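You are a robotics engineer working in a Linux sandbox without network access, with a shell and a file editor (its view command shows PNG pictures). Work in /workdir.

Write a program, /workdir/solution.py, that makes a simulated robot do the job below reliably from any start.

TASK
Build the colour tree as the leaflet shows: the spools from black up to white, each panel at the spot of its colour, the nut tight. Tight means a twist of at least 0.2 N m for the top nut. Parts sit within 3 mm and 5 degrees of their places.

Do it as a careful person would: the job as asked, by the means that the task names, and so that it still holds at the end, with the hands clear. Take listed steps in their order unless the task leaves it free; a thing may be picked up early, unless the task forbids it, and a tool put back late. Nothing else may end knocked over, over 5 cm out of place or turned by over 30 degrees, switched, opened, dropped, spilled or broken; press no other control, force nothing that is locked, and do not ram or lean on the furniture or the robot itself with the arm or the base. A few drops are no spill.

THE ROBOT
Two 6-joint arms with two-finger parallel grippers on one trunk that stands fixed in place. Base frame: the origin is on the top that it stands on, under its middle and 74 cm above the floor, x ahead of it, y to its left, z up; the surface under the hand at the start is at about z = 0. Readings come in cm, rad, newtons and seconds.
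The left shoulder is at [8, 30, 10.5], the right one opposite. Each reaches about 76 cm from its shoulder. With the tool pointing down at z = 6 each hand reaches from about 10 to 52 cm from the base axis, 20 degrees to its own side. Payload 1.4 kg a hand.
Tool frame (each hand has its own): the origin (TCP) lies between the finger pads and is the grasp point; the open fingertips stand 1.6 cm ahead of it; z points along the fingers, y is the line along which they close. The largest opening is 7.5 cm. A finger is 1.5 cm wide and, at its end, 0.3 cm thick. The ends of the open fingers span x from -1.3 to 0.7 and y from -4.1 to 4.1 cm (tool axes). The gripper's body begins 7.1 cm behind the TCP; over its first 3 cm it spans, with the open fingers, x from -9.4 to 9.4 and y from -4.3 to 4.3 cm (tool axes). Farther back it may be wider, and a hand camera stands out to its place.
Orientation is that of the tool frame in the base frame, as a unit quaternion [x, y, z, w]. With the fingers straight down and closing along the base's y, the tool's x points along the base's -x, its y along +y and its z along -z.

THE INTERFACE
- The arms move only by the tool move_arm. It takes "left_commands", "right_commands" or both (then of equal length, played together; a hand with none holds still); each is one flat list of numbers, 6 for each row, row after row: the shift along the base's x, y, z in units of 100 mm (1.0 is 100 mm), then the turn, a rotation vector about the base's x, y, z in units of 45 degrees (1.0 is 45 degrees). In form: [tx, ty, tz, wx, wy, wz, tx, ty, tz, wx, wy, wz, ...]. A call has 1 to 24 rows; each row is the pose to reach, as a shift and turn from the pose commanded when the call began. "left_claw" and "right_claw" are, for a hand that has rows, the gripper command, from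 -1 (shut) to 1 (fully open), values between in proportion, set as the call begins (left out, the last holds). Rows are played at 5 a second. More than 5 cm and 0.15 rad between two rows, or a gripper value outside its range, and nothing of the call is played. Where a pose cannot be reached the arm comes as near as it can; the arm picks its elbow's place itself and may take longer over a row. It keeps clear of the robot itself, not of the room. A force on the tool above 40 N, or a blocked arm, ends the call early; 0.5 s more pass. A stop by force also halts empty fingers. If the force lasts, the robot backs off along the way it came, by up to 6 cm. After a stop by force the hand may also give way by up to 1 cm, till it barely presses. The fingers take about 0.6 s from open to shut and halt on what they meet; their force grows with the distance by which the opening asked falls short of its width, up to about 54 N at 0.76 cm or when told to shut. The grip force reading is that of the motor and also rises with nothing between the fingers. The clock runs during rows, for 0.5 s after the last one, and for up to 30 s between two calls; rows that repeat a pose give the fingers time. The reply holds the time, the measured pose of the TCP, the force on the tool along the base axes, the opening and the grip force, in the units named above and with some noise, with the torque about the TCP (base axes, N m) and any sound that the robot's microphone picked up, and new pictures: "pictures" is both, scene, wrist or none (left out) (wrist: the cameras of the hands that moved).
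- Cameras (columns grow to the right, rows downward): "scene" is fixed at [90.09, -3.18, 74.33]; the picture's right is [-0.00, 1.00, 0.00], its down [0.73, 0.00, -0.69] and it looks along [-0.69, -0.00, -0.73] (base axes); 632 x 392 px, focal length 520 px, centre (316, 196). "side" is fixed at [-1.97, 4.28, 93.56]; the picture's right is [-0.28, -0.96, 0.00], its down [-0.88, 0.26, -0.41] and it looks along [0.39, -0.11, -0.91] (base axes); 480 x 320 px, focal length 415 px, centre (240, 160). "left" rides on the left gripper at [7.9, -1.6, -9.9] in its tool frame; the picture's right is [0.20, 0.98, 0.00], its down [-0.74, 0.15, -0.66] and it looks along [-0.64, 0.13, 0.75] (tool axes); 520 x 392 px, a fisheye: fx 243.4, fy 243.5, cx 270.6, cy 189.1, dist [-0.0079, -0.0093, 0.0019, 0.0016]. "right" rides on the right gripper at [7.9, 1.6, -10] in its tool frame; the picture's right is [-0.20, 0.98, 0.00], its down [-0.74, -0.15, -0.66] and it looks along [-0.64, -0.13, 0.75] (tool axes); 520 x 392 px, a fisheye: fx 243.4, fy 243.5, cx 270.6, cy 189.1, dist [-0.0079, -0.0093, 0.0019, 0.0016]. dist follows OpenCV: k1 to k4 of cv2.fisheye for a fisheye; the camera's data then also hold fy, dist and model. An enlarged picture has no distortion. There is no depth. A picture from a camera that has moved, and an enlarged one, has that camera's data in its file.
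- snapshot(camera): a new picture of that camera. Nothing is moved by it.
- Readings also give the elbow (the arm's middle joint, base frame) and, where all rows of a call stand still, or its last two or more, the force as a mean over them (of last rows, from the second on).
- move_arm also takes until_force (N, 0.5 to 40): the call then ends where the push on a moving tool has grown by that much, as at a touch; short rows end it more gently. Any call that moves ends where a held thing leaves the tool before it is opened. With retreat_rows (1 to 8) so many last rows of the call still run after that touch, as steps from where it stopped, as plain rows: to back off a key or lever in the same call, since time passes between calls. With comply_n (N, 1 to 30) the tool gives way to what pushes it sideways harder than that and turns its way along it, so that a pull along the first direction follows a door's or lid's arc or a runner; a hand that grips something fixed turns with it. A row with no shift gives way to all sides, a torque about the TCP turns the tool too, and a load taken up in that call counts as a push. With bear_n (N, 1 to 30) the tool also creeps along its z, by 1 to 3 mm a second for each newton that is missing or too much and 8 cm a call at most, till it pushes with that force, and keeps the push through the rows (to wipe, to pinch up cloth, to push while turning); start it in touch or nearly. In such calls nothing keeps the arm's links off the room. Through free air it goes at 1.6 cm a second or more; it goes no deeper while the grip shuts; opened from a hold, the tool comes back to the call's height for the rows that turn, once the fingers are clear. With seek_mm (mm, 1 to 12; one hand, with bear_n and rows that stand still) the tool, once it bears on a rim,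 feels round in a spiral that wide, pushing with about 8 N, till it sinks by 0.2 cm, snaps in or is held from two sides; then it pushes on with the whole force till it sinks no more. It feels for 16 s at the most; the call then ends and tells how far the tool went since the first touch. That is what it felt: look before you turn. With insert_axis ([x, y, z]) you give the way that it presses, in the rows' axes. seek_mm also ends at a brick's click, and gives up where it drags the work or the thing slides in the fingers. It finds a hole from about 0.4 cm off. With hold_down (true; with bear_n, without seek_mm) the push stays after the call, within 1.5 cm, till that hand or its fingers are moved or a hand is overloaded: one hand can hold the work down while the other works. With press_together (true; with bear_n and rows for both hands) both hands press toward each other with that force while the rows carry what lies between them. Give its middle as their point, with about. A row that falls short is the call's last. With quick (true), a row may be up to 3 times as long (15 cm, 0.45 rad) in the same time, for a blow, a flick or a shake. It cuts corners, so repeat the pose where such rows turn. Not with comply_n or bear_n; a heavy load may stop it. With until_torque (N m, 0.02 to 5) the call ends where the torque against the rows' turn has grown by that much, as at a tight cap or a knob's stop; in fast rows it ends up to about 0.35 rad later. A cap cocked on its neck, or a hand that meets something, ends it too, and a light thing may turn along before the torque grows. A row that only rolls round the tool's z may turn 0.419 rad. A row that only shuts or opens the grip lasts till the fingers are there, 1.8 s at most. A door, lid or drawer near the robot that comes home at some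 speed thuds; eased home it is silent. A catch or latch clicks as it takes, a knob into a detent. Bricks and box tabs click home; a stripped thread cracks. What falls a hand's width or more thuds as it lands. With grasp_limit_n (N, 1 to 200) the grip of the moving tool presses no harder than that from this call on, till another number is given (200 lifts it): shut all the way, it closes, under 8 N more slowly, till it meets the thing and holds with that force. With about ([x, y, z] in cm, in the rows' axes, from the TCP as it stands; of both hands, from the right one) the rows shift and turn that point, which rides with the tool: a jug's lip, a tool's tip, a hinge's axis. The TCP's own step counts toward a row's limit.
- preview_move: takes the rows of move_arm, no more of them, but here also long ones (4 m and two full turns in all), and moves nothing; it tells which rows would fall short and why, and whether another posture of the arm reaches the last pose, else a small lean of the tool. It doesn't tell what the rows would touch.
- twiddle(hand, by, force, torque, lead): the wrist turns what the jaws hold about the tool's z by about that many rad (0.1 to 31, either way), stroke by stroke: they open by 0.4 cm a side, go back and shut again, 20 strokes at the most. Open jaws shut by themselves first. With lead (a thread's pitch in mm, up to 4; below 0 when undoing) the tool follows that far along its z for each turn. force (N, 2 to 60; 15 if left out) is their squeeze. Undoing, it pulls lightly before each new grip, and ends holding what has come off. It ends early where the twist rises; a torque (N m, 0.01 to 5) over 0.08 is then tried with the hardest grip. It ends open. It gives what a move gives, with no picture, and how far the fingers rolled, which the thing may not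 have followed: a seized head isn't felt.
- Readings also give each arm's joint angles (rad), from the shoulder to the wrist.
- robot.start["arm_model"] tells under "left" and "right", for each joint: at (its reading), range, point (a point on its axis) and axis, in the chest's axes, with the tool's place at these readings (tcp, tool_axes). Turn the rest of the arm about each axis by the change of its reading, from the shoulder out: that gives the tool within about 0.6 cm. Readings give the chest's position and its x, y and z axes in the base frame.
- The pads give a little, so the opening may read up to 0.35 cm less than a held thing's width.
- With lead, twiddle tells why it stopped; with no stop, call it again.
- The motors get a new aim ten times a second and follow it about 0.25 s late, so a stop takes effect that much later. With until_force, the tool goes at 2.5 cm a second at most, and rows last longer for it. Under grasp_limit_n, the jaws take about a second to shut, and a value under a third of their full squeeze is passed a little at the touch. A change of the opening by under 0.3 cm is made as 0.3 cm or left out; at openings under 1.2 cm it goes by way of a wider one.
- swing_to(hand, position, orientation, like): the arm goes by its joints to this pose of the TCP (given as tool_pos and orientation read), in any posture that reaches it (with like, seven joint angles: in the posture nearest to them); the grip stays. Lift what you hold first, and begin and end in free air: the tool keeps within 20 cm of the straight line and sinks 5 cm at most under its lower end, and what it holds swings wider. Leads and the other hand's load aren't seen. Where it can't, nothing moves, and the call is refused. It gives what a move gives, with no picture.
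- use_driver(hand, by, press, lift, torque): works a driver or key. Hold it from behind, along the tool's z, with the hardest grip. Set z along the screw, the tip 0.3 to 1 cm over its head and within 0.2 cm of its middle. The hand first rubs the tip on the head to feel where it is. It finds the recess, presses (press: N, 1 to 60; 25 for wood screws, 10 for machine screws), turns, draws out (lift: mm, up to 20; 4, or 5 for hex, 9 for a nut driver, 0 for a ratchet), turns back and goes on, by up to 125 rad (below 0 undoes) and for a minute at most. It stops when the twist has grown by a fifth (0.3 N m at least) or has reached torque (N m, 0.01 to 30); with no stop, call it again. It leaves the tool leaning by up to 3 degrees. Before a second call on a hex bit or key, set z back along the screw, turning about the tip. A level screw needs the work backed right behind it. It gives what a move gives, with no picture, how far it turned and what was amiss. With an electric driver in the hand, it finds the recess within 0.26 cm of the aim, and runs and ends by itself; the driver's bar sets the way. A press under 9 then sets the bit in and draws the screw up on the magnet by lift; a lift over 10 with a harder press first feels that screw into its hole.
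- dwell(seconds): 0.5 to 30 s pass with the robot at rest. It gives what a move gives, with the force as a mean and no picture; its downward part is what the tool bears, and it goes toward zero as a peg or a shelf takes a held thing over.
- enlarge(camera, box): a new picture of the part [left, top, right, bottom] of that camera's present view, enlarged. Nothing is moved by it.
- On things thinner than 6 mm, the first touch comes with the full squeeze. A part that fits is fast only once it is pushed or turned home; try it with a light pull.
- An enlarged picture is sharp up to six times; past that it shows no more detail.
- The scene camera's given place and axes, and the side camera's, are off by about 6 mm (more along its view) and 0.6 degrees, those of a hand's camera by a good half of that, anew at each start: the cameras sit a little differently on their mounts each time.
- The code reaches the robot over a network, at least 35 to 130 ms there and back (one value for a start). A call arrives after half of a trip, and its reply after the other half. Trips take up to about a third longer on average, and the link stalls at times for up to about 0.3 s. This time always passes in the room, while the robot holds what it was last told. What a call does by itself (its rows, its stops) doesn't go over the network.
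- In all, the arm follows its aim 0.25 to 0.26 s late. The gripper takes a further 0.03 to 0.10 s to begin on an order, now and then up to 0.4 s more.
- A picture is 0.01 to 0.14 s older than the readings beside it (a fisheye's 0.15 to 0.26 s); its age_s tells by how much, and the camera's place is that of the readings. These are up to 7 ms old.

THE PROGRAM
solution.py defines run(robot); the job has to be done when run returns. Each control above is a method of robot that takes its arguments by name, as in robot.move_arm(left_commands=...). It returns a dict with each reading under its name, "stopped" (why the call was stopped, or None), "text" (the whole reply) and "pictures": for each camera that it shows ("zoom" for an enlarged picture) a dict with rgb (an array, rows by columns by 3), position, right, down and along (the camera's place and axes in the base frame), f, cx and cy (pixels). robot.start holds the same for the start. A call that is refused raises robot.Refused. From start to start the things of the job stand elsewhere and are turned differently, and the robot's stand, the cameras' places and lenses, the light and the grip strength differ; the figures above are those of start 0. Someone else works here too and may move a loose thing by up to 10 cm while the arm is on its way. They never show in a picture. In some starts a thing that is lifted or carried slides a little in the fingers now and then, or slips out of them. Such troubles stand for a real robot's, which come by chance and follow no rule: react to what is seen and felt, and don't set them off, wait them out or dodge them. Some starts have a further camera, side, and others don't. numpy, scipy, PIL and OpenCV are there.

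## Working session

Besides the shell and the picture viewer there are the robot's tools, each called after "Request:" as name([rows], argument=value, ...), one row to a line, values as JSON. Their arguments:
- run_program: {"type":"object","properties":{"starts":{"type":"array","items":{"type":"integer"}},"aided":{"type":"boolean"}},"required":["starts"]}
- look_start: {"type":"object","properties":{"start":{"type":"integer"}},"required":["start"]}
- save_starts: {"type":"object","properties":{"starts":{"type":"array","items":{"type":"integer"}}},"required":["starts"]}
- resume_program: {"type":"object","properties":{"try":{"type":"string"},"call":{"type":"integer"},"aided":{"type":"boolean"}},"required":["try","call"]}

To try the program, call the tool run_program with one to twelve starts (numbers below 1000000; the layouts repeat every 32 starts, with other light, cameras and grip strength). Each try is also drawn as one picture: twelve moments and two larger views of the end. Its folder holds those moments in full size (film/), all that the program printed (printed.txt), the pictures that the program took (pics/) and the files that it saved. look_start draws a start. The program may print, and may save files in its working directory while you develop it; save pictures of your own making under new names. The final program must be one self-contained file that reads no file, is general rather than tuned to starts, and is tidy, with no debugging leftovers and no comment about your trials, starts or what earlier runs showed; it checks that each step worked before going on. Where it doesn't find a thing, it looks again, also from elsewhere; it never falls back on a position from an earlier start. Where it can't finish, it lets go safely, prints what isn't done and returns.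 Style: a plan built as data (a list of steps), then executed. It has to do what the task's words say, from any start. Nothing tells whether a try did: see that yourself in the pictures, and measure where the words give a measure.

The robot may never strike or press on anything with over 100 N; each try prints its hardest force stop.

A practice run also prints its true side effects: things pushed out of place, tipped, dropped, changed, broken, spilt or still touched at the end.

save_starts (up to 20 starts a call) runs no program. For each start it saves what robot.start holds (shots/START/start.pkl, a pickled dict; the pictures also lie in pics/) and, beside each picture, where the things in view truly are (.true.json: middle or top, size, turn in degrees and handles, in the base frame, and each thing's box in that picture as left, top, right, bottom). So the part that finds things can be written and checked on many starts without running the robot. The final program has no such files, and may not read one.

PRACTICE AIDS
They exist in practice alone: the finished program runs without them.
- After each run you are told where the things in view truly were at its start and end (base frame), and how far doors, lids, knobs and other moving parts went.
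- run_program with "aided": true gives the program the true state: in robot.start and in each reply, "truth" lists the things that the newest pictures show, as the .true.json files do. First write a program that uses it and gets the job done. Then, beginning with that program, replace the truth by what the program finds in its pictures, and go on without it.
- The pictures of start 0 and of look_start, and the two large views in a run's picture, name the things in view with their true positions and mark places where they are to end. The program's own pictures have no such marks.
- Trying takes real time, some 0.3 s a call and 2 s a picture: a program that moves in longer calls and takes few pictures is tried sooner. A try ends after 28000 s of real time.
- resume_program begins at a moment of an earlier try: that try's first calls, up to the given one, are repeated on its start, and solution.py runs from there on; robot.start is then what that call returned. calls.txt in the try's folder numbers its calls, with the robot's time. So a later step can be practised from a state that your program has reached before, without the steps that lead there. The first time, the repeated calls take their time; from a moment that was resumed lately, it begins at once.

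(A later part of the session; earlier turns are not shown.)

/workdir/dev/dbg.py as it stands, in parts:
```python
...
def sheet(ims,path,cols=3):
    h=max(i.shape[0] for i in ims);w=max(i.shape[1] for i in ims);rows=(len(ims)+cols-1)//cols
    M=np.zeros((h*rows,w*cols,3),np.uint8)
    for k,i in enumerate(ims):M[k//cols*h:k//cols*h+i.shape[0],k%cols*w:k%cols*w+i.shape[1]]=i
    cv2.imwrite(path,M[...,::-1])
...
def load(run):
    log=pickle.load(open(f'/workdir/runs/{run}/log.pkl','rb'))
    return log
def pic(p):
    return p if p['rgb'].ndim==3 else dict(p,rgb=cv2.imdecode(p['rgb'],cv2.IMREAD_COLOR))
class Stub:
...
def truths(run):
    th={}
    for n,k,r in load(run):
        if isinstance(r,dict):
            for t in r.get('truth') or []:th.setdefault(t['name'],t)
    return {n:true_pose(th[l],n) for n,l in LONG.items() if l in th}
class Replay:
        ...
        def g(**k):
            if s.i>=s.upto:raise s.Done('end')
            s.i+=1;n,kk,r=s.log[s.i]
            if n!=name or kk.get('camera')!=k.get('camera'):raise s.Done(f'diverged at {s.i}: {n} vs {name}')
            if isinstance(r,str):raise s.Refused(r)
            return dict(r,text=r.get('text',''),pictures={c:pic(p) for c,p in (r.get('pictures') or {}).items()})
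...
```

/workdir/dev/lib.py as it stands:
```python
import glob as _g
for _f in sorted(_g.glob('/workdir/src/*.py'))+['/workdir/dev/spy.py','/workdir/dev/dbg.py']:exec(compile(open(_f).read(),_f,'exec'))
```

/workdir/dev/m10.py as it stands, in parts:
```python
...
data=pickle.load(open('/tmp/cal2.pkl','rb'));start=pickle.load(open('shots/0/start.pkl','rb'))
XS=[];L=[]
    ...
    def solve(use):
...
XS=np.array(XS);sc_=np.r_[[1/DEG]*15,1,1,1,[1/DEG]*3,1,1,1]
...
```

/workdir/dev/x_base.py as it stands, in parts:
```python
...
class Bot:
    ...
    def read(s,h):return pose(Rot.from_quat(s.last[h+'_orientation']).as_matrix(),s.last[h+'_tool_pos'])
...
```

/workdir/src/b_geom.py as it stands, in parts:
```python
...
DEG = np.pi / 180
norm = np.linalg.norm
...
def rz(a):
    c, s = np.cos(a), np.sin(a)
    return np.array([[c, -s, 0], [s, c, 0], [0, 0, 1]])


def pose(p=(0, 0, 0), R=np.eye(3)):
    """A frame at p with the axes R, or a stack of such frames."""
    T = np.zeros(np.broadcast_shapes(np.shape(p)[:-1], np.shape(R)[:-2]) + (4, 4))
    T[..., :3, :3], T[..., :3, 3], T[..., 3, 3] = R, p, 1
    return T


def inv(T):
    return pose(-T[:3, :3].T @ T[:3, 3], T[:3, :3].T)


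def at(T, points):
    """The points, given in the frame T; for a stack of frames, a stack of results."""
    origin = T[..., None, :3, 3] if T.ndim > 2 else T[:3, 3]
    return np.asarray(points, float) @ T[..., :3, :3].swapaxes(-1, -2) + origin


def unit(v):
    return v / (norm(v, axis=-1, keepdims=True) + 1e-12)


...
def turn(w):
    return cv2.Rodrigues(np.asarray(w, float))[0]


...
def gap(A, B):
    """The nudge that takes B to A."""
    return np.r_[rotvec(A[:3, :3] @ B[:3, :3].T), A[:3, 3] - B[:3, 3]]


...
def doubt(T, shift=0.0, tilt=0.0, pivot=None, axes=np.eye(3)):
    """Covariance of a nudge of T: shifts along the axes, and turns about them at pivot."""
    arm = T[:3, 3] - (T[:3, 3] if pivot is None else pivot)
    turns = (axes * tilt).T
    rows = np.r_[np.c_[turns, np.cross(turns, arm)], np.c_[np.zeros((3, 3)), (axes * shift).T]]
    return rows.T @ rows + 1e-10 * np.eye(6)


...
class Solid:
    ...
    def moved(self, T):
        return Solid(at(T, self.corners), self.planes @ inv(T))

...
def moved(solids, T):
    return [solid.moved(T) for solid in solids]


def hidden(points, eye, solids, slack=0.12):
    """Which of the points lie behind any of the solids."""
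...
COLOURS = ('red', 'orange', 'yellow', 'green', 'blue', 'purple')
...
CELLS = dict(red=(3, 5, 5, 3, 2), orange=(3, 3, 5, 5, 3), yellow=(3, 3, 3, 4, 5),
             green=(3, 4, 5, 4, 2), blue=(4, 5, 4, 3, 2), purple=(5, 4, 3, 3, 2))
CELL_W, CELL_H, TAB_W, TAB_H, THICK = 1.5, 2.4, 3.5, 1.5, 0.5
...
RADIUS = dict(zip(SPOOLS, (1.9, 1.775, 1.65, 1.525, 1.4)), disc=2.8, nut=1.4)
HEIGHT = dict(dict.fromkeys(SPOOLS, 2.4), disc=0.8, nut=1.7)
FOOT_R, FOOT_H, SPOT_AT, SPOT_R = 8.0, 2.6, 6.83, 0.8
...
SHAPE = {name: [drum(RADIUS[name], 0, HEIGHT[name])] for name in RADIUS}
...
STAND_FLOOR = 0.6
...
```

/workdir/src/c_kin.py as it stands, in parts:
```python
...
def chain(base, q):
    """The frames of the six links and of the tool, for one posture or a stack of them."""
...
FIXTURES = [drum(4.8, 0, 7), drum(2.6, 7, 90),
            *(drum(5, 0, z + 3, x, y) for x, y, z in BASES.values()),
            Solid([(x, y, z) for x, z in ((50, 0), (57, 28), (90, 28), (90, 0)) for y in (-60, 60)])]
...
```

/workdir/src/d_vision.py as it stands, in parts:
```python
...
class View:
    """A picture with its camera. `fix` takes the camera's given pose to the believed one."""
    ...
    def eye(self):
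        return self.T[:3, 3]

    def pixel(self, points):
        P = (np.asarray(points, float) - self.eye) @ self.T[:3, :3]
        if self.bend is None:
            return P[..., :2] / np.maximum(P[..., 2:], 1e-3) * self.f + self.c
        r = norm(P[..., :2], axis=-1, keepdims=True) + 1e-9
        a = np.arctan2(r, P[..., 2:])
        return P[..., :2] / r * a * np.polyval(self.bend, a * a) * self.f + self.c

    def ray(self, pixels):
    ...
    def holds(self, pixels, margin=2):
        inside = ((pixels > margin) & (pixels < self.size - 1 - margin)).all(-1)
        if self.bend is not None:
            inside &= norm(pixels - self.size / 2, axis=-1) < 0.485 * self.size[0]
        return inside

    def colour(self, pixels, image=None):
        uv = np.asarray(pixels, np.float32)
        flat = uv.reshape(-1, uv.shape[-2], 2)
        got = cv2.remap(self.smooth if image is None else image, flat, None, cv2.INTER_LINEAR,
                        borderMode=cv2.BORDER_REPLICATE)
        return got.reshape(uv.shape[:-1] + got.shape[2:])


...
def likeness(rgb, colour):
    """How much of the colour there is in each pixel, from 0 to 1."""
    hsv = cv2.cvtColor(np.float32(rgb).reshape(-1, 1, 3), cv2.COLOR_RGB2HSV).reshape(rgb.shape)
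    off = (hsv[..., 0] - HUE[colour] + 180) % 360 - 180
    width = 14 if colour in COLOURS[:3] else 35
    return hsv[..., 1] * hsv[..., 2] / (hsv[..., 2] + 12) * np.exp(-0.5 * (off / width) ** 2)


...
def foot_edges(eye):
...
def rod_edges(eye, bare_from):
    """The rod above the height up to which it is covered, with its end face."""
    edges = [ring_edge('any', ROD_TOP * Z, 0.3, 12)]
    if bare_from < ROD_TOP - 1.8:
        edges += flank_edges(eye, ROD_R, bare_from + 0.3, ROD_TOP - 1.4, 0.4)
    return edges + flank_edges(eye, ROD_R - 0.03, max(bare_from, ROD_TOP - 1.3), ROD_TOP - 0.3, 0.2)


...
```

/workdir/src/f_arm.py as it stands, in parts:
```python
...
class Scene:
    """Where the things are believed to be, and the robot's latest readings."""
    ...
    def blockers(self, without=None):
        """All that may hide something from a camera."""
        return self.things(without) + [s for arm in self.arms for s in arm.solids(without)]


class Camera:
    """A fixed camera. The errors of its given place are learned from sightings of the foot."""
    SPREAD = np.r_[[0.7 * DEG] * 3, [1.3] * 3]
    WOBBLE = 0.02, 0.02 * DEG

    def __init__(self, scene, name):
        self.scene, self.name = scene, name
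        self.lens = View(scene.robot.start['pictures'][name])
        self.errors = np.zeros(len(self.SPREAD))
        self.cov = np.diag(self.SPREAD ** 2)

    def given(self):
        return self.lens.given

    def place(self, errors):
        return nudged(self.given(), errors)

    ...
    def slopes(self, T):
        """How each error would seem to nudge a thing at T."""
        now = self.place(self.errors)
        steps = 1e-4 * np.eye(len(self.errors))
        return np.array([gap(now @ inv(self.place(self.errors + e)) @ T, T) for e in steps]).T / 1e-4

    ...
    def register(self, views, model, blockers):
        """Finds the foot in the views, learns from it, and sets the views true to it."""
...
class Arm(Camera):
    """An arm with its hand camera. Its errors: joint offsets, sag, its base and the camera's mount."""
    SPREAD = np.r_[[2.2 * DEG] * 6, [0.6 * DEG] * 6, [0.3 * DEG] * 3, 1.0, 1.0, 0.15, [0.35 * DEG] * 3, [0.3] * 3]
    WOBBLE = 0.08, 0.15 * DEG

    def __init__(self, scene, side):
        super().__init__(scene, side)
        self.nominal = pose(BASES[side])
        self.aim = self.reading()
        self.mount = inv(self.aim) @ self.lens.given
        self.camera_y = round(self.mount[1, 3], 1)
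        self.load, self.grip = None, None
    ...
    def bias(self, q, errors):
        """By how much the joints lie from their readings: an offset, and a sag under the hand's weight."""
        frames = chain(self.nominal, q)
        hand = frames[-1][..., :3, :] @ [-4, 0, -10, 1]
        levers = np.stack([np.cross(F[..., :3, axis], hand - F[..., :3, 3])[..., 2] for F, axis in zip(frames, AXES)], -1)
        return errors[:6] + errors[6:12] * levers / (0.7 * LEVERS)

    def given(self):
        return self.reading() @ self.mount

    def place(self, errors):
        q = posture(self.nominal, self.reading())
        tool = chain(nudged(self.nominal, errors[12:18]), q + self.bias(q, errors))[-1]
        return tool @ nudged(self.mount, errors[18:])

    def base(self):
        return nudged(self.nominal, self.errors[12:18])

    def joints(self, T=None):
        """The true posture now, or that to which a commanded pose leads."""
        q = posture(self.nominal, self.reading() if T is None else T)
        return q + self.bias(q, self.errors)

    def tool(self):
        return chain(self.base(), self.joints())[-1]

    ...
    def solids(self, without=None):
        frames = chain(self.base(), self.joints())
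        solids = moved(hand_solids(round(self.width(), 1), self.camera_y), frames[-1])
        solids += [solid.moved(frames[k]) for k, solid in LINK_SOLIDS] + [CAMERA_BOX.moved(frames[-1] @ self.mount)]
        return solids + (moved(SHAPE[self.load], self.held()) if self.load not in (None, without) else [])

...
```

```bash
cd /workdir; cat >> dev/m10.py <<'E'
for k,x in zip(data,XS):print(k,(x*sc_)[:18],data[k][0]['foot'][:3,3])
E
python3 dev/m10.py | tail -16
```

```text
(0, 'left') [-0.21  0.1   0.97  6.28  1.41 -1.25 -0.   -0.42  0.2  -0.67 -0.61 -0.45  0.49 -0.35 -0.    2.98  0.44 -0.34] [40.  -3.3  0. ]
(0, 'right') [ 0.32  0.41 -0.5  -0.    2.07 -2.54  0.   -0.4  -0.41 -0.66 -0.6  -0.05  0.22 -0.82  0.01 -0.29  0.45 -0.13] [40.  -3.3  0. ]
(2, 'left') [-0.17  1.26  0.15  0.4  -2.3   0.91  0.   -0.3  -0.11 -0.17 -0.48 -0.1  -0.01 -1.55 -0.   -0.   -0.49 -0.02] [37.4 19.3  0. ]
(2, 'right') [ 0.48  0.3  -0.29 -1.24  1.47  0.54  0.   -0.12 -0.11 -0.09 -0.44 -0.2   0.05 -0.22  0.01 -0.43 -0.2  -0.06] [37.4 19.3  0. ]
(5, 'left') [-0.52  0.43  0.17 -0.41 -0.51  0.46 -0.   -0.16 -0.02 -0.25 -0.02 -0.1  -0.05 -0.71 -0.01 -0.08  0.13 -0.14] [34.  17.2  0. ]
(5, 'right') [-0.51 -0.3  -0.17 -1.01 -1.76 -2.48  0.   -0.61 -0.51 -0.27 -0.1  -0.17 -0.06 -0.47 -0.01 -0.47 -0.16 -0.02] [34.  17.2  0. ]
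(6, 'left') [ 0.35  0.43 -0.89 -3.39 -0.54 -0.05 -0.   -0.23 -0.46 -0.41  0.26 -0.17  0.1  -0.56  0.01 -1.95 -0.07 -0.11] [20.6 -5.8  0. ]
(6, 'right') [ 0.63  0.31  0.53  2.73  0.98 -1.19  0.   -0.44 -0.24 -0.86  0.52 -0.13 -0.03 -0.83  0.01  1.56 -0.11 -0.18] [20.6 -5.8  0. ]
(8, 'left') [ 0.68  1.02 -0.48 -2.45  0.95 -1.   -0.    0.14 -0.29 -0.24 -0.32 -0.15  0.15 -0.7   0.01 -1.61  0.17 -0.04] [ 36.7 -28.3   0. ]
(8, 'right') [ 0.38  0.22 -0.18 -2.52  0.67 -0.29 -0.   -0.02 -0.17 -0.73 -0.05 -0.14  0.24 -0.6   0.01 -1.15 -0.04 -0.05] [ 36.7 -28.3   0. ]
(10, 'left') [-0.65  0.44  0.05 -1.73 -1.3  -3.99 -0.   -0.29 -0.04 -0.25 -0.02 -0.23  0.07 -0.95 -0.01 -0.63  0.35 -0.  ] [38.7 -7.1  0. ]
(10, 'right') [ 0.17  0.33 -0.61 -1.27  1.47 -1.79  0.   -0.47 -0.33 -0.72 -0.43 -0.1   0.   -0.85  0.   -0.79  0.25 -0.1 ] [38.7 -7.1  0. ]
(13, 'left') [ 0.26 -0.41  0.32  2.54 -1.13  5.57  0.   -0.55 -0.21 -0.63 -0.29 -0.14  0.1  -0.19  0.    1.18 -0.78 -0.14] [41.4 23.7  0. ]
(13, 'right') [-0.18  0.24  0.34 -2.75 -0.74  1.89 -0.   -0.13 -0.3  -0.59 -0.59 -0.26  0.06 -0.77 -0.   -0.86 -0.32 -0.03] [41.4 23.7  0. ]
(15, 'left') [-0.14  0.47 -0.84  0.19 -0.68 -3.49  0.   -0.71 -0.26 -0.43 -0.28 -0.18 -0.   -0.59 -0.   -0.32  0.29 -0.03] [33.4 24.3  0. ]
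(15, 'right') [ 0.27 -0.16 -0.71 -0.24  0.81  0.61 -0.   -0.27 -0.42  0.15 -0.44 -0.17 -0.24 -0.39  0.01 -0.31 -0.04 -0.18] [33.4 24.3  0. ]
```

```bash
cd /workdir; cat > dev/m11.py <<'E'
exec(open('dev/lib.py').read())
data=pickle.load(open('/tmp/cal2.pkl','rb'));start=pickle.load(open('shots/0/start.pkl','rb'))
names='o0 o1 o2 o3 o4 o5 f0 f1 f2 f3 f4 f5 brx bry brz bx by bz mrx mry mrz mx my mz L0x L0y L0ry L0rx l1 l2 l3 s0 s1 s2 s3 s4 s5 c0 c1 c2 c3 c4 c5'.split()
sets=[]
for (s,h),D in data.items():
    sc=Scene(Stub(start));arm=sc.arms[h=='right'];arm.mount=D[0]['mount'];S=arm.SPREAD.copy();S[15:17]=3
    x=np.zeros(24)
    for it in range(3):
        A=[];b=[];G=[];WW=[]
        for d in D:
            arm.reading=lambda:d['reading'];arm.errors=x;foot=d['foot']
            H=arm.slopes(foot);g=gap(arm.place(x)@inv(d['C'])@foot,foot)+H@x
            W=np.linalg.cholesky(np.linalg.inv(d['cov']+doubt(foot,*arm.WOBBLE,pivot=d['C'][:3,3]))).T
            q=arm.joints();F=chain(arm.base(),q);tr=lambda v:np.r_[0,0,0,-v];ro=lambda a,p:-np.r_[a,np.cross(a,foot[:3,3]-p)]
            E=[tr(F[0][:3,0]),tr(F[0][:3,1]),ro(F[0][:3,1],F[0][:3,3]-10*Z),ro(F[0][:3,0],F[0][:3,3]),tr(F[1][:3,2]),tr(F[2][:3,2]),tr(F[3][:3,2])]
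            H=np.c_[H,np.array(E).T,H[:,:6]*np.sin(q),H[:,:6]*np.cos(q)]
            A.append(W@H);b.append(W@g);t=arm.tool();L=np.eye(6);L[3:,:3]=-np.cross(np.eye(3),t[:3,3]-foot[:3,3]).T*-1;WW.append(L@np.linalg.inv(W))
        a=np.concatenate(A)[:,:24];x=np.linalg.solve(a.T@a+np.diag(S**-2),a.T@np.concatenate(b))
    sets.append((A,b,WW))
unitv=np.array([DEG if n[0] in 'ofsc' or 'r' in n else 1 for n in names])
mu=np.zeros(len(names));sd=np.r_[S,1,1,.5*DEG,.3*DEG,.2,.2,.2,[.4*DEG]*12]
for it in range(300):
    M=[];V=[]
    for A,b,_ in sets:
        a=np.concatenate(A);y=np.concatenate(b);C=np.linalg.inv(a.T@a+np.diag(sd**-2));M.append(C@(a.T@y+mu/sd**2));V.append(np.diag(C))
    M=np.array(M);free=np.array([n[0]=='f' or n in('bry','L0ry','bx','bz','o1','o2','o3') for n in names]);mu=M.mean(0)*free;sd=np.sqrt(((M-mu)**2+V).mean(0))
print(' '.join(f'{n}:{m:.2f}/{s:.2f}' for n,m,s in zip(names,mu/unitv,sd/unitv)))
def loo(mu,sd):
    E=[];ll=0
    for A,b,WW in sets:
        a=np.concatenate(A);y=np.concatenate(b)-a@mu;K=a*sd**2@a.T+np.eye(len(y));ll-=.5*(y@np.linalg.solve(K,y)+np.linalg.slogdet(K)[1])
        for k in range(len(A)):
            a=np.concatenate(A[:k]+A[k+1:]);y=np.concatenate(b[:k]+b[k+1:]);x=np.linalg.solve(a.T@a+np.diag(sd**-2),a.T@y+mu/sd**2);e=WW[k]@(b[k]-A[k]@x);E.append([norm(e[:3])/DEG,norm(e[3:])])
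    return np.sqrt(np.mean(np.square(E),0)),round(ll,1)
print('EM',loo(mu,sd))
s2=sd.copy();s2[24:]=1e-6;m2=mu.copy();m2[24:]=0;print('no extra',loo(m2,s2))
print('now',loo(0*mu,np.r_[Arm.SPREAD,[1e-6]*19]))
print(np.corrcoef(M[:,[1,2,3,15,24]].T)[2],np.corrcoef(M[:,[0,4,5,16,25]].T)[3])
E
python3 dev/m11.py
```

```text
o0:0.00/0.27 o1:-0.48/0.28 o2:0.37/0.22 o3:-0.23/2.47 o4:0.00/1.29 o5:-0.00/2.35 f0:0.00/0.60 f1:-0.52/0.03 f2:0.02/0.03 f3:-0.77/0.22 f4:-1.00/0.04 f5:-5.22/0.27 brx:0.00/0.25 bry:-1.07/0.33 brz:0.00/0.28 bx:-0.08/1.11 by:-0.00/0.35 bz:-0.16/0.12 mrx:-0.00/0.24 mry:-0.00/0.26 mrz:-0.00/0.18 mx:0.00/0.30 my:0.00/0.27 mz:-0.00/0.25 L0x:0.00/0.02 L0y:-0.00/0.01 L0ry:0.55/0.06 L0rx:0.00/0.02 l1:0.00/0.01 l2:0.00/0.02 l3:-0.00/0.01 s0:0.00/0.13 s1:0.00/0.02 s2:-0.00/0.03 s3:0.00/0.02 s4:0.00/0.02 s5:-0.00/0.03 c0:-0.00/0.02 c1:0.00/0.06 c2:-0.00/0.01 c3:0.00/0.03 c4:0.00/0.03 c5:-0.00/0.01
EM (array([0.28, 0.17]), np.float64(-677.0))
no extra (array([0.3 , 0.19]), np.float64(-718.0))
now (array([0.4 , 0.21]), np.float64(-888.4))
[ 0.26  0.66  1.    0.99 -0.39] [-0.1   0.59 -0.79  1.    0.61]
```

```bash
cd /workdir; sed -i 's/\[-4, 0, -10, 1\]/[-3, 0, -10, 1]/' src/f_arm.py; sed -i 's/^mu=np.zeros(len(names));sd=.*/mu=np.zeros(len(names));sd=np.r_[S,[1e-6]*19]/; s/free=np.array(.*for n in names\]);/free=np.array([n in("f1","f2","f3","f4","f5","bry","bz","o1") for n in names]);/' dev/m11.py; python3 dev/m11.py
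```

```text
o0:0.00/0.28 o1:0.34/0.33 o2:0.00/0.22 o3:-0.00/2.47 o4:0.00/1.30 o5:-0.00/2.35 f0:0.00/0.60 f1:-0.46/0.02 f2:-0.14/0.03 f3:-0.65/0.23 f4:-1.12/0.04 f5:-1.48/0.09 brx:0.00/0.28 bry:-1.09/0.34 brz:0.00/0.30 bx:-0.00/1.11 by:-0.00/0.34 bz:-0.20/0.12 mrx:-0.00/0.24 mry:-0.00/0.24 mrz:-0.00/0.18 mx:0.00/0.30 my:0.00/0.27 mz:-0.00/0.26 L0x:0.00/0.00 L0y:-0.00/0.00 L0ry:0.00/0.00 L0rx:0.00/0.00 l1:0.00/0.00 l2:0.00/0.00 l3:0.00/0.00 s0:0.00/0.00 s1:0.00/0.00 s2:-0.00/0.00 s3:0.00/0.00 s4:-0.00/0.00 s5:-0.00/0.00 c0:-0.00/0.00 c1:0.00/0.00 c2:-0.00/0.00 c3:0.00/0.00 c4:0.00/0.00 c5:-0.00/0.00
EM (array([0.29, 0.17]), np.float64(-683.0))
no extra (array([0.29, 0.17]), np.float64(-683.0))
now (array([0.39, 0.21]), np.float64(-882.2))
[ 0.19  0.66  1.    0.99 -0.34] [-0.06  0.6  -0.79  1.    0.62]
```

```bash
cd /workdir; python3 - <<'E'
s=open('/workdir/src/f_arm.py').read()
s=s.replace('''    SPREAD = np.r_[[0.7 * DEG] * 3, [1.3] * 3]
''','''    USUAL = np.zeros(6)
    SPREAD = np.r_[[0.8 * DEG] * 3, [1.3] * 3]
''')
s=s.replace("self.errors = np.zeros(len(self.SPREAD))","self.errors = self.USUAL")
s=s.replace('''    SPREAD = np.r_[[2.2 * DEG] * 6, [0.6 * DEG] * 6, [0.3 * DEG] * 3, 1.0, 1.0, 0.15, [0.35 * DEG] * 3, [0.3] * 3]
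''','''    USUAL = np.r_[np.radians([0, 0.35, 0, 0, 0, 0,  0, -0.45, -0.15, -0.65, -1.1, -1.5,  0, -1.1, 0]), 0, 0, -0.2, [0] * 6]
    SPREAD = np.r_[np.radians([0.5, 0.5, 0.4, 2.8, 1.6, 2.8,  0.1, 0.15, 0.15, 0.3, 0.3, 0.3,  0.35, 0.4, 1]), 1.6, 1.2, 0.2,
                   [0.3 * DEG] * 3, [0.3] * 3]
''')
open('/workdir/src/f_arm.py','w').write(s)
E
cat > /tmp/t.py <<'E'
exec(open('dev/lib.py').read())
ims=[]
for s in (2,5,6,10):
    log=load(f'008_start{s}')
    for n,k,r in log[:16+12]:
        if n=='snapshot' and k['camera'] in('side','scene'):
            im=pic(r['pictures'][k['camera']])['rgb'];ims.append(cv2.resize(im,(480,310),interpolation=cv2.INTER_AREA))
sheet(ims,'/tmp/m.png',4)
E
python3 /tmp/t.py
```

```text
(no output)
```

View /tmp/m.png

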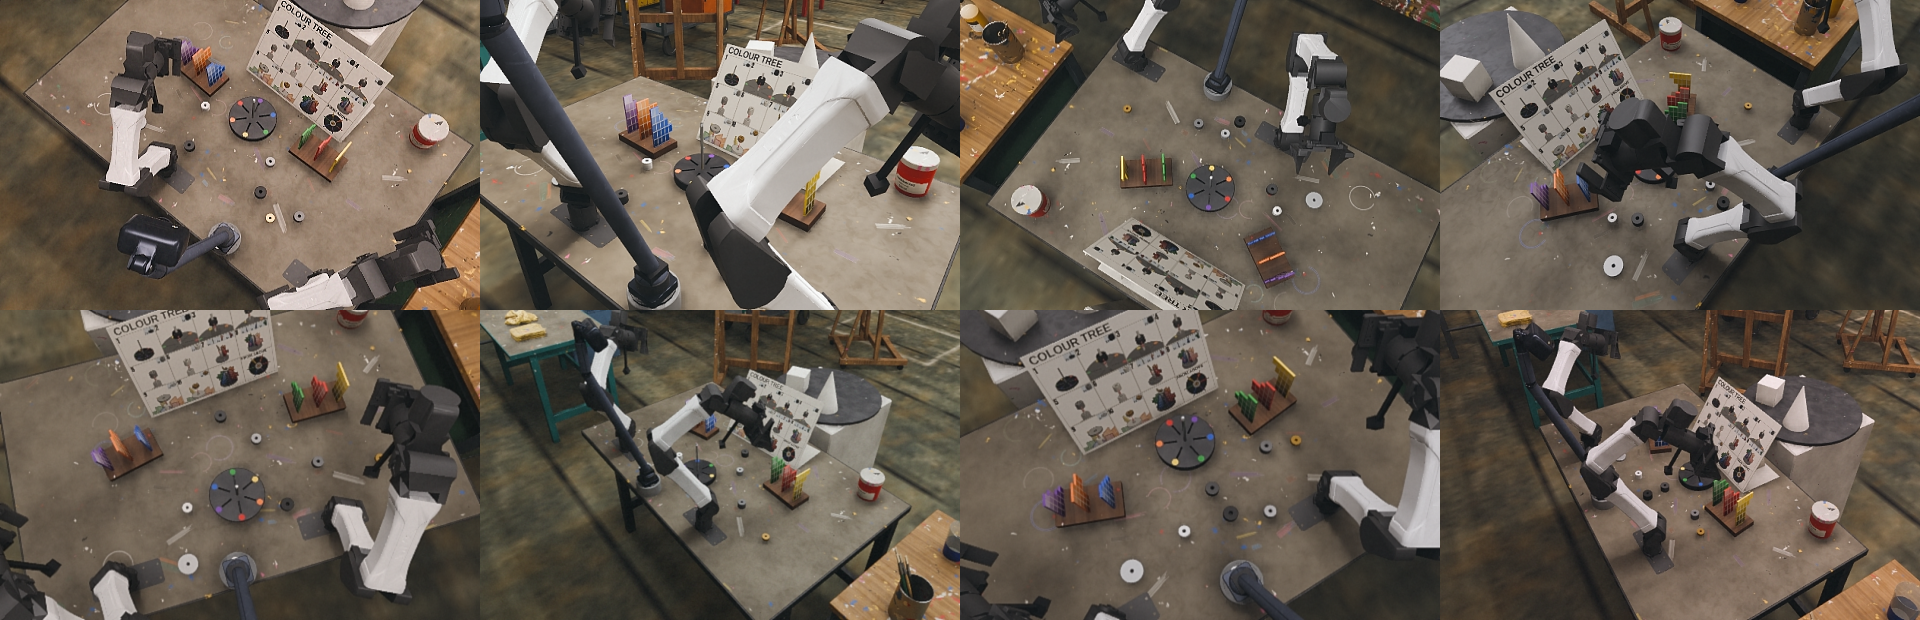

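```bash
cd /workdir; cat > dev/album.py <<'E'
exec(open('dev/lib.py').read())
def album(s):
    run=f'008_start{s}';log=load(run);W=truths(run);sc=Scene(Stub(log[0][2]));sc.lying=dict(W);foot=W['foot']
    def model(eye):return foot_edges(eye)+rod_edges(eye,FOOT_H),SHAPE['foot']
    mode=None;out=[];cams={c.name:c for c in sc.arms+sc.fixed};tiles=[]
    for i,(n,k,r) in enumerate(log):
        if n=='mark':mode=k;continue
        if n=='move_arm':sc.readings=r
        if n not in('snapshot','enlarge'):continue
        c=cams[k['camera']];p=pic(list(r['pictures'].values())[0]);fix=c.place(c.errors)@inv(c.given());arms=[x for a in sc.arms for x in a.solids()]
        if mode=='tiles':tiles.append((c,p,n,arms))
        if mode=='fixed':c.register([View(p,fix)],model,sc.blockers('foot'))
        if mode=='calib' and n=='snapshot':
            vs=[View(p,fix),View(pic(log[i+1][2]['pictures']['zoom']),fix)];c.register(vs,model,sc.blockers('foot'));out.append((c.name,'calib',p,vs[0].T@inv(vs[0].given),arms))
        if mode=='scan':out.append((c.name,'scan' if n=='snapshot' else 'scanzoom',p,fix,arms))
    out=[(c.name,'whole' if n=='snapshot' else 'tile',p,c.place(c.errors)@inv(c.given()),arms) for c,p,n,arms in tiles]+out
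    return W,out
for s in (0,2,5,6,8,10,13,15):pickle.dump(album(s),open(f'/tmp/alb{s}.pkl','wb'))
E
python3 dev/album.py; cat > /tmp/t.py <<'E'
exec(open('dev/lib.py').read())
S={};crops={}
for s in (0,2,5,6,8,10,13,15):
    W,alb=pickle.load(open(f'/tmp/alb{s}.pkl','rb'));things=[x for n in COLOURS+('foot',) for x in moved(SHAPE[n],W[n])]
    for cam,kind,p,fix,arms in alb:
        v=View(p,fix)
        for n in RADIUS:
            a=np.arange(16)*np.pi/8;ring=np.c_[np.cos(a),np.sin(a),0*a];c=W[n][:3,3]
            P=c+ring*(RADIUS[n]+.6)/2+HEIGHT[n]*Z;B=c+ring*(RADIUS[n]+3)
            if not v.holds(v.pixel(np.r_[P,B])).all() or hidden(np.r_[P,B],v.eye,arms+things).any() or unit(v.eye-c)[2]<.4:continue
            t=np.log(np.median(v.colour(v.pixel(P)),0)+5);b=np.log(np.median(v.colour(v.pixel(B)),0)+5);d=t-b
            S.setdefault(n,[]).append([d.mean(),d[2]-d[0],d[1]-(d[0]+d[2])/2,t[2]-t[0],np.exp(b.mean()),b[2]-b[0]])
            if kind in('tile','scanzoom'):
                u=v.pixel(c+Z);r=max(8,int(3.5*v.f[0]/((c-v.eye)@v.T[:3,2])));crops.setdefault(n,[]).append(cv2.resize(cv2.getRectSubPix(np.uint8(v.rgb),(2*r,2*r),tuple(u)),(90,90),interpolation=cv2.INTER_CUBIC))
for n,x in S.items():
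    x=np.array(x);print(n,len(x),'\n  p3 ',np.percentile(x,3,0),'\n  p50',np.median(x,0),'\n  p97',np.percentile(x,97,0))
sheet([c for n in RADIUS for c in [crops[n][int(k)] for k in np.linspace(0,len(crops[n])-1,16)]],'/tmp/m.png',16)
E
python3 /tmp/t.py
```

```text
black 66 
  p3  [-0.86  0.13 -0.05 -0.18 71.72 -0.35] 
  p50 [ -0.57   0.21  -0.04  -0.06 114.65  -0.28] 
  p97 [  0.35   0.3    0.01   0.06 149.67  -0.13]
dark grey 102 
  p3  [-0.3   0.14 -0.04 -0.18 81.63 -0.35] 
  p50 [ -0.23   0.21  -0.03  -0.08 108.84  -0.28] 
  p97 [ -0.16   0.24  -0.02   0.05 143.89  -0.17]
middle grey 84 
  p3  [ 0.06  0.13 -0.04 -0.15 76.98 -0.37] 
  p50 [  0.17   0.21  -0.03  -0.06 109.16  -0.26] 
  p97 [  0.28   0.23  -0.02   0.05 157.86  -0.15]
light grey 94 
  p3  [ 0.25  0.14 -0.04 -0.11 84.82 -0.36] 
  p50 [  0.46   0.22  -0.03  -0.03 115.06  -0.26] 
  p97 [  0.6    0.27  -0.01   0.1  158.85  -0.15]
white 83 
  p3  [ 0.41  0.18 -0.04 -0.09 81.77 -0.36] 
  p50 [  0.69   0.24  -0.02  -0.04 105.34  -0.28] 
  p97 [  0.84   0.3   -0.     0.02 166.21  -0.17]
disc 44 
  p3  [ 0.25  0.2  -0.04 -0.1  87.62 -0.38] 
  p50 [  0.5    0.25  -0.03  -0.05 106.48  -0.28] 
  p97 [  0.67   0.29  -0.01   0.01 152.11  -0.2 ]
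nut 67 
  p3  [ 0.   -0.91  0.01 -1.19 84.25 -0.38] 
  p50 [  0.21  -0.37   0.09  -0.59 111.63  -0.26] 
  p97 [  0.5    0.05   0.27  -0.24 153.77  -0.15]
```

View /tmp/m.png

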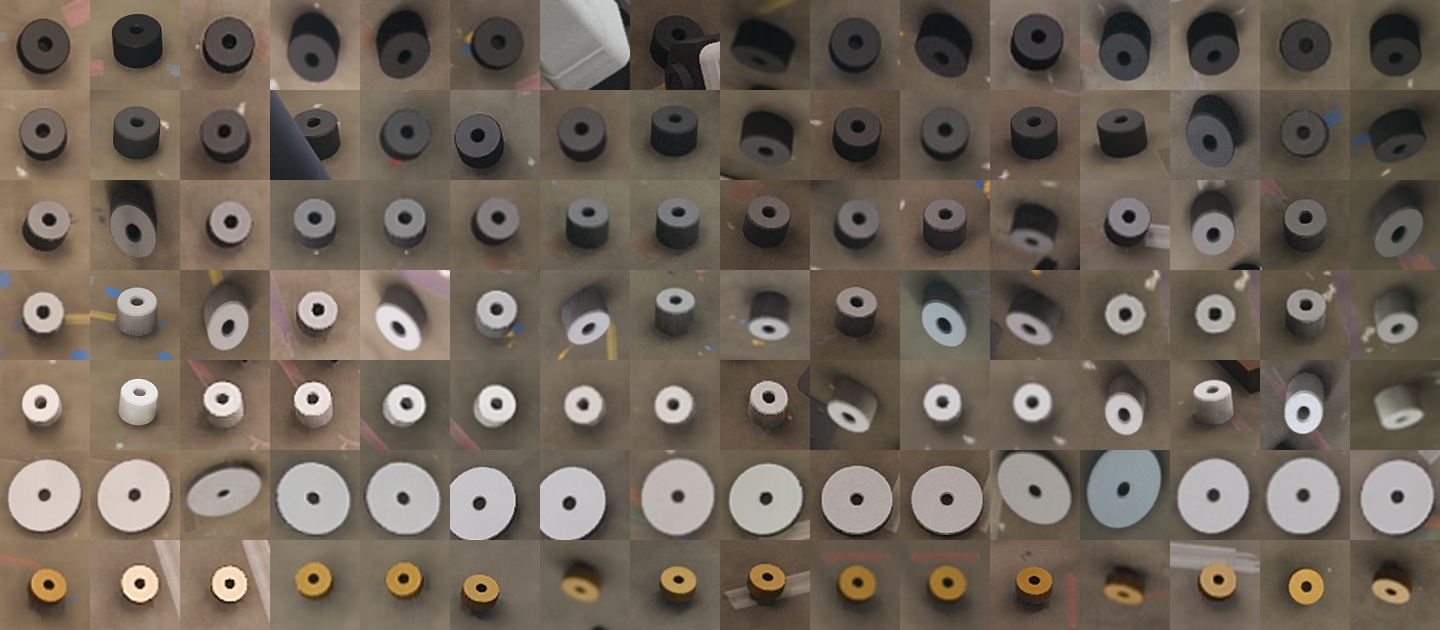

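```bash
cd /workdir; cat > src/e_find.py <<'E'


# ---------------------------------------------------------------- searching the table
# Pictures are redrawn as seen from above, at the heights where a thing shows a feature.
# A template is a list of (feature, height, points, weight), tried at every place and turn.

GRID = 0.4
PLACES = np.stack(np.meshgrid(np.arange(-4, 60, GRID), np.arange(-76, 76, GRID), indexing='ij'), -1)
# How much lighter and bluer than the table a part's top looks (logarithms), and the spread of each.
LOOK = {'black': (-0.58, 0.21, 0.2, 0.11), 'dark grey': (-0.23, 0.21, 0.15, 0.1), 'middle grey': (0.17, 0.21, 0.15, 0.1),
        'light grey': (0.45, 0.22, 0.17, 0.1), 'white': (0.68, 0.24, 0.2, 0.11), 'disc': (0.48, 0.24, 0.22, 0.11),
        'nut': (0.22, -0.6, 0.25, 0.3), 'foot': (-0.45, 0.25, 0.3, 0.2)}


class Survey:
    """A view with its bird's-eye pictures; what the robot's arms hide in it is left out."""

    def __init__(self, view, arms):
        self.view, self.levels = view, {}
        coarse = np.stack(np.meshgrid(*[np.arange(3, n, 6) for n in view.size]), -1)
        covered = hidden(view.eye + 250 * view.ray(coarse.reshape(-1, 2)), view.eye, arms + FIXTURES[:-1])
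        covered = cv2.dilate(np.uint8(covered.reshape(coarse.shape[:2])), np.ones((3, 3), np.uint8))
        self.covered = cv2.resize(covered, tuple(view.size), interpolation=cv2.INTER_NEAREST)
        rgb, weight = self.level(0.0)
        usual = np.median(rgb[weight > 0], axis=0) if weight.any() else [128] * 3
        small = np.where(weight[..., None] > 0, rgb, np.uint8(usual))[::2, ::2]
        self.table = cv2.resize(cv2.medianBlur(np.ascontiguousarray(small), 21), rgb.shape[1::-1])

    def level(self, z):
        """The picture drawn at this height, and how much each place in it counts."""
        if z not in self.levels:
            view, points = self.view, np.insert(PLACES, 2, z, axis=-1)
            uv, way = view.pixel(points), view.eye - points
            distance = norm(way, axis=-1)
            seen = view.holds(uv) & (way @ view.T[:3, 2] < 0) & (view.colour(uv, self.covered) == 0)
            weight = seen * (view.f[0] / distance / 6).clip(0, 1) * (way[..., 2] / distance * 2.5 - 0.5).clip(0, 1)
            self.levels[z] = np.uint8(view.colour(uv)), np.float32(weight)
        return self.levels[z]

    def shade(self, z):
        """How much lighter and how much bluer than the table each place is."""
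        step = np.log((self.level(z)[0] + np.float32(5)) / (self.table + np.float32(5)))
        return step.mean(-1), step[..., 2] - step[..., 0]

    def feature(self, name, z):
        if name in COLOURS:
            return (likeness(self.level(z)[0], name) / 0.3 - 0.6).clip(0, 1)
        (light, blue), (light_is, blue_is, light_by, blue_by) = self.shade(z), LOOK[name]
        return np.exp(-0.5 * (((light - light_is) / light_by) ** 2 + ((blue - blue_is) / blue_by) ** 2))


def circles(*radii, centre=(0, 0)):
    a = np.arange(40) * np.pi / 20
    return np.concatenate([np.c_[np.cos(a), np.sin(a)] * r + centre for r in radii])


def round_template(name):
    r, z = RADIUS[name], HEIGHT[name]
    return [(name, z, circles(*np.linspace(0.8, r - 0.25, 4)), 1.3), (name, z, circles(r + 0.5, r + 0.9), -1.3),
            (name, z, circles(0.1), -0.3)]


def foot_template():
    template = [('foot', FOOT_H, circles(3, 4, 5), 0.3), ('foot', FOOT_H, circles(9.5), -0.3)]
    for k, colour in enumerate(COLOURS):
        spot = (rz(k * np.pi / 3) @ X * SPOT_AT)[:2]
        template += [(colour, FOOT_H, circles(0.2, 0.45, centre=spot), 0.15), (colour, FOOT_H, circles(1.5, centre=spot), -0.15)]
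    return template


def standing_template(colour):
    def strip(x0, x1, y=0.0):
        return np.linspace((x0, y), (x1, y), 30) - (TAB_W / 2, 0)
    template = [(colour, 15.5, strip(0, 4), -0.1)]
    for row, cells in enumerate(CELLS[colour]):
        z, end = round(STAND_FLOOR + TAB_H + (row + 0.5) * CELL_H, 1), cells * CELL_W
        template += [(colour, z, strip(0.2, end - 0.2), 0.08 * cells),
                     (colour, z, np.r_[strip(-1.6, -0.4), strip(end + 0.4, end + 1.6)], -0.16),
                     (colour, z, np.r_[strip(0, end, -1.5), strip(0, end, 1.5)], -0.04 * cells)]
    return template


def sweep(surveys, template, turns=1):
    """A template's best score at each place of the table, and the turn that gives it."""
    maps = {}
    for name, z in {part[:2] for part in template}:
        weights = [survey.level(z)[1] for survey in surveys]
        maps[name, z] = sum(s.feature(name, z) * w for s, w in zip(surveys, weights)) / (sum(weights) + 0.2)
    half = int(max(norm(part[2], axis=1).max() for part in template) / GRID) + 2
    scores = np.zeros((turns,) + PLACES.shape[:2], np.float32)
    for k, (key, image) in itertools.product(range(turns), maps.items()):
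        kernel = np.zeros((2 * half + 1,) * 2, np.float32)
        for _, _, points, weight in (part for part in template if part[:2] == key):
            cells = np.rint(points @ rz(2 * np.pi * k / turns)[:2, :2].T / GRID).astype(int) + half
            np.add.at(kernel, tuple(cells.T), weight / len(points))
        scores[k] += cv2.filter2D(np.float32(image), -1, kernel, borderType=cv2.BORDER_CONSTANT)
    return scores.max(0), scores.argmax(0) * 2 * np.pi / turns


def peaks(score, yaw, count):
    """The best few places of a sweep as (score, pose)."""
    best = np.argwhere(score >= cv2.dilate(score, np.ones((9, 9), np.uint8)))
    best = best[np.argsort(-score[tuple(best.T)])[:count]]
    return [(score[i, j], pose((*PLACES[i, j], 0), rz(yaw[i, j]))) for i, j in best]
E
cat > dev/m12.py <<'E'
exec(open('dev/lib.py').read())
subsets=dict(all=lambda c,k:k in('whole','calib','scan'),wc=lambda c,k:k in('whole','calib'),fixed=lambda c,k:k=='whole',hands=lambda c,k:k in('calib','scan'))
for s in (0,2,5,6,8,10,13,15):
    W,alb=pickle.load(open(f'/tmp/alb{s}.pkl','rb'));t=time.time()
    SV=[(c,k,Survey(View(p,fix),arms)) for c,k,p,fix,arms in alb if k in('whole','calib','scan')]
    if 'foot' in sys.argv:
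        o=[]
        for c,k,v in SV:
            if k=='calib':continue
            pk=peaks(*sweep([v],foot_template(),60),2);g=gap(pk[0][1],W['foot'])
            o.append(f"{c[:2]}{pk[0][0]:.2f}{'' if norm(g[3:])<1.5 and abs(g[2])<.1 else '!'}")
        print(s,' '.join(o),round(time.time()-t,1));continue
    for sub in sys.argv[2:]:
        sv=[v for c,k,v in SV if subsets[sub](c,k)];o=[]
        for n in (RADIUS if 'round' in sys.argv else COLOURS):
            pk=peaks(*(sweep(sv,round_template(n)) if n in RADIUS else sweep(sv,standing_template(n),48)),8)
            d=[norm(T[:2,3]-W[n][:2,3]) for _,T in pk];own=[i for i,x in enumerate(d) if x<1.5]
            if n in RADIUS:
                false=[sc for sc,T in pk if min(norm(T[:2,3]-W[m][:2,3]) for m in RADIUS)>1.5]
                o.append(f"{n[:3]} {pk[own[0]][0] if own else 0:.2f}{'' if own and own[0]==0 else '!'}/{false[0]:.2f}")
            else:o.append(f"{n[:3]} {pk[0][0]:.2f}/{pk[1][0]:.2f} {d[0]:.1f} {gap(pk[0][1],W[n])[2]/DEG:.0f}")
        print(s,sub[:3],' | '.join(o),round(time.time()-t,1))
E
python3 dev/m12.py round all wc fixed & python3 dev/m12.py foot > /tmp/o1; wait; cat /tmp/o1
```

```text
0 all bla 0.34!/0.37 | dar 0.71/0.27 | mid 0.79/0.27 | lig 0.98/0.30 | whi 0.71/0.14 | dis 0.88/0.27 | nut 0.30/0.16 7.5
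0 wc bla 0.38/0.37 | dar 0.70/0.27 | mid 0.83/0.27 | lig 1.03/0.29 | whi 0.74/0.14 | dis 0.90/0.33 | nut 0.32/0.17 7.7
0 fix bla 0.31!/0.45 | dar 0.82/0.29 | mid 0.66/0.45 | lig 0.93/0.38 | whi 0.78/0.18 | dis 0.97/0.55 | nut 0.20!/0.22 7.7
2 all bla 0.81/0.39 | dar 0.54/0.27 | mid 0.89/0.32 | lig 0.81!/0.23 | whi 0.61/0.11 | dis 0.42/0.14 | nut 0.35/0.17 4.0
2 wc bla 0.77/0.23 | dar 0.57/0.28 | mid 0.93/0.30 | lig 0.82!/0.22 | whi 0.59/0.10 | dis 0.42/0.23 | nut 0.39/0.25 4.2
2 fix bla 0.63/0.26 | dar 0.00!/0.34 | mid 0.83/0.31 | lig 0.73/0.36 | whi 0.74/0.19 | dis 0.00!/0.27 | nut 0.00!/0.29 4.3
5 all bla 0.59/0.34 | dar 0.80/0.39 | mid 1.05/0.32 | lig 1.11/0.31 | whi 0.89/0.21 | dis 0.83/0.22 | nut 0.44/0.21 3.1
5 wc bla 0.60/0.34 | dar 0.81/0.39 | mid 1.03/0.28 | lig 1.10/0.34 | whi 0.89/0.20 | dis 0.81/0.17 | nut 0.43/0.22 3.3
5 fix bla 0.68/0.28 | dar 0.46/0.35 | mid 0.79/0.29 | lig 0.69/0.29 | whi 0.39!/0.20 | dis 0.53/0.16 | nut 0.43/0.32 3.3
6 all bla 1.00/0.32 | dar 0.91/0.34 | mid 0.84/0.30 | lig 1.07/0.25 | whi 1.09/0.11 | dis 1.07/0.25 | nut 0.46/0.16 3.2
6 wc bla 1.01/0.33 | dar 0.90/0.34 | mid 0.85/0.30 | lig 1.09/0.25 | whi 1.11/0.12 | dis 1.08/0.24 | nut 0.29/0.19 3.3
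6 fix bla 0.71/0.30 | dar 0.69/0.40 | mid 0.88/0.35 | lig 0.95/0.24 | whi 0.85/0.17 | dis 0.77/0.27 | nut 0.51/0.47 3.4
8 all bla 0.47/0.34 | dar 0.87/0.38 | mid 0.98/0.31 | lig 0.98/0.28 | whi 0.90/0.14 | dis 0.98/0.19 | nut 0.54/0.17 3.1
8 wc bla 0.47/0.33 | dar 0.88/0.38 | mid 0.98/0.32 | lig 0.97/0.28 | whi 0.88/0.14 | dis 0.94/0.22 | nut 0.41/0.19 3.3
8 fix bla 0.31/0.28 | dar 0.72/0.38 | mid 0.74/0.36 | lig 0.60/0.30 | whi 0.00!/0.20 | dis 0.78/0.24 | nut 0.54/0.45 3.3
10 all bla 0.87/0.29 | dar 0.91/0.45 | mid 0.94/0.29 | lig 1.00/0.28 | whi 0.93/0.11 | dis 0.98/0.16 | nut 0.65/0.19 2.5
10 wc bla 0.78/0.29 | dar 0.91/0.46 | mid 0.99/0.30 | lig 0.95/0.30 | whi 0.91/0.12 | dis 0.98/0.17 | nut 0.69/0.19 2.7
10 fix bla 0.58/0.28 | dar 0.77/0.48 | mid 0.92/0.39 | lig 0.77/0.23 | whi 0.97/0.20 | dis 0.71/0.22 | nut 0.84/0.53 2.7
13 all bla 0.78/0.45 | dar 0.80/0.44 | mid 0.84/0.36 | lig 0.78!/0.18 | whi 0.66/0.15 | dis 0.66/0.14 | nut 0.54/0.21 6.1
13 wc bla 0.71/0.49 | dar 0.73/0.44 | mid 0.81/0.25 | lig 0.80!/0.19 | whi 0.63/0.20 | dis 0.67/0.14 | nut 0.53/0.25 6.2
13 fix bla 0.69/0.44 | dar 0.37!/0.41 | mid 0.73/0.38 | lig 0.75/0.27 | whi 0.00!/0.23 | dis 0.76/0.26 | nut 0.41!/0.47 6.3
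15 all bla 0.83/0.37 | dar 0.80/0.29 | mid 1.00/0.44 | lig 1.00/0.23 | whi 0.92/0.22 | dis 0.85/0.16 | nut 0.22!/0.22 3.3
15 wc bla 0.73/0.37 | dar 0.81/0.29 | mid 0.98/0.27 | lig 0.99/0.22 | whi 0.94/0.10 | dis 0.85/0.14 | nut 0.37/0.24 3.4
15 fix bla 0.81/0.27 | dar 0.59/0.32 | mid 0.86/0.46 | lig 0.83/0.46 | whi 0.00!/0.16 | dis 0.00!/0.27 | nut 0.62/0.41 3.5
0 si0.50 sc0.61 le0.41 le0.44 le0.18! le0.15! ri0.11! ri0.21! ri0.37 ri0.44 25.0
2 si0.40 sc0.41 le0.29 le0.50 le0.34 le0.15! ri0.17! ri0.22! ri0.32 ri0.34 20.4
5 si0.56 sc0.17! le0.66 le0.54 le0.15! le0.14! ri0.20! ri0.19! ri0.55 ri0.49 14.2
6 si0.55 sc0.22 le0.54 le0.31 le0.16! le0.12! ri0.14! ri0.18! ri0.25 ri0.52 14.3
8 si0.19 sc0.57 le0.26 le0.18 le0.12! le0.12! ri0.20! ri0.54 ri0.65 ri0.33 14.3
10 si0.61 sc0.15! le0.50 le0.47 le0.18! le0.15! ri0.13! ri0.19! ri0.63 ri0.63 14.1
13 si0.22 sc0.49 le0.28 le0.49 le0.47 le0.16! ri0.17! ri0.22! ri0.26 ri0.28 14.2
15 si0.58 sc0.59 le0.45 le0.65 le0.37 le0.16! ri0.18! ri0.21! ri0.37 ri0.33 14.8
```

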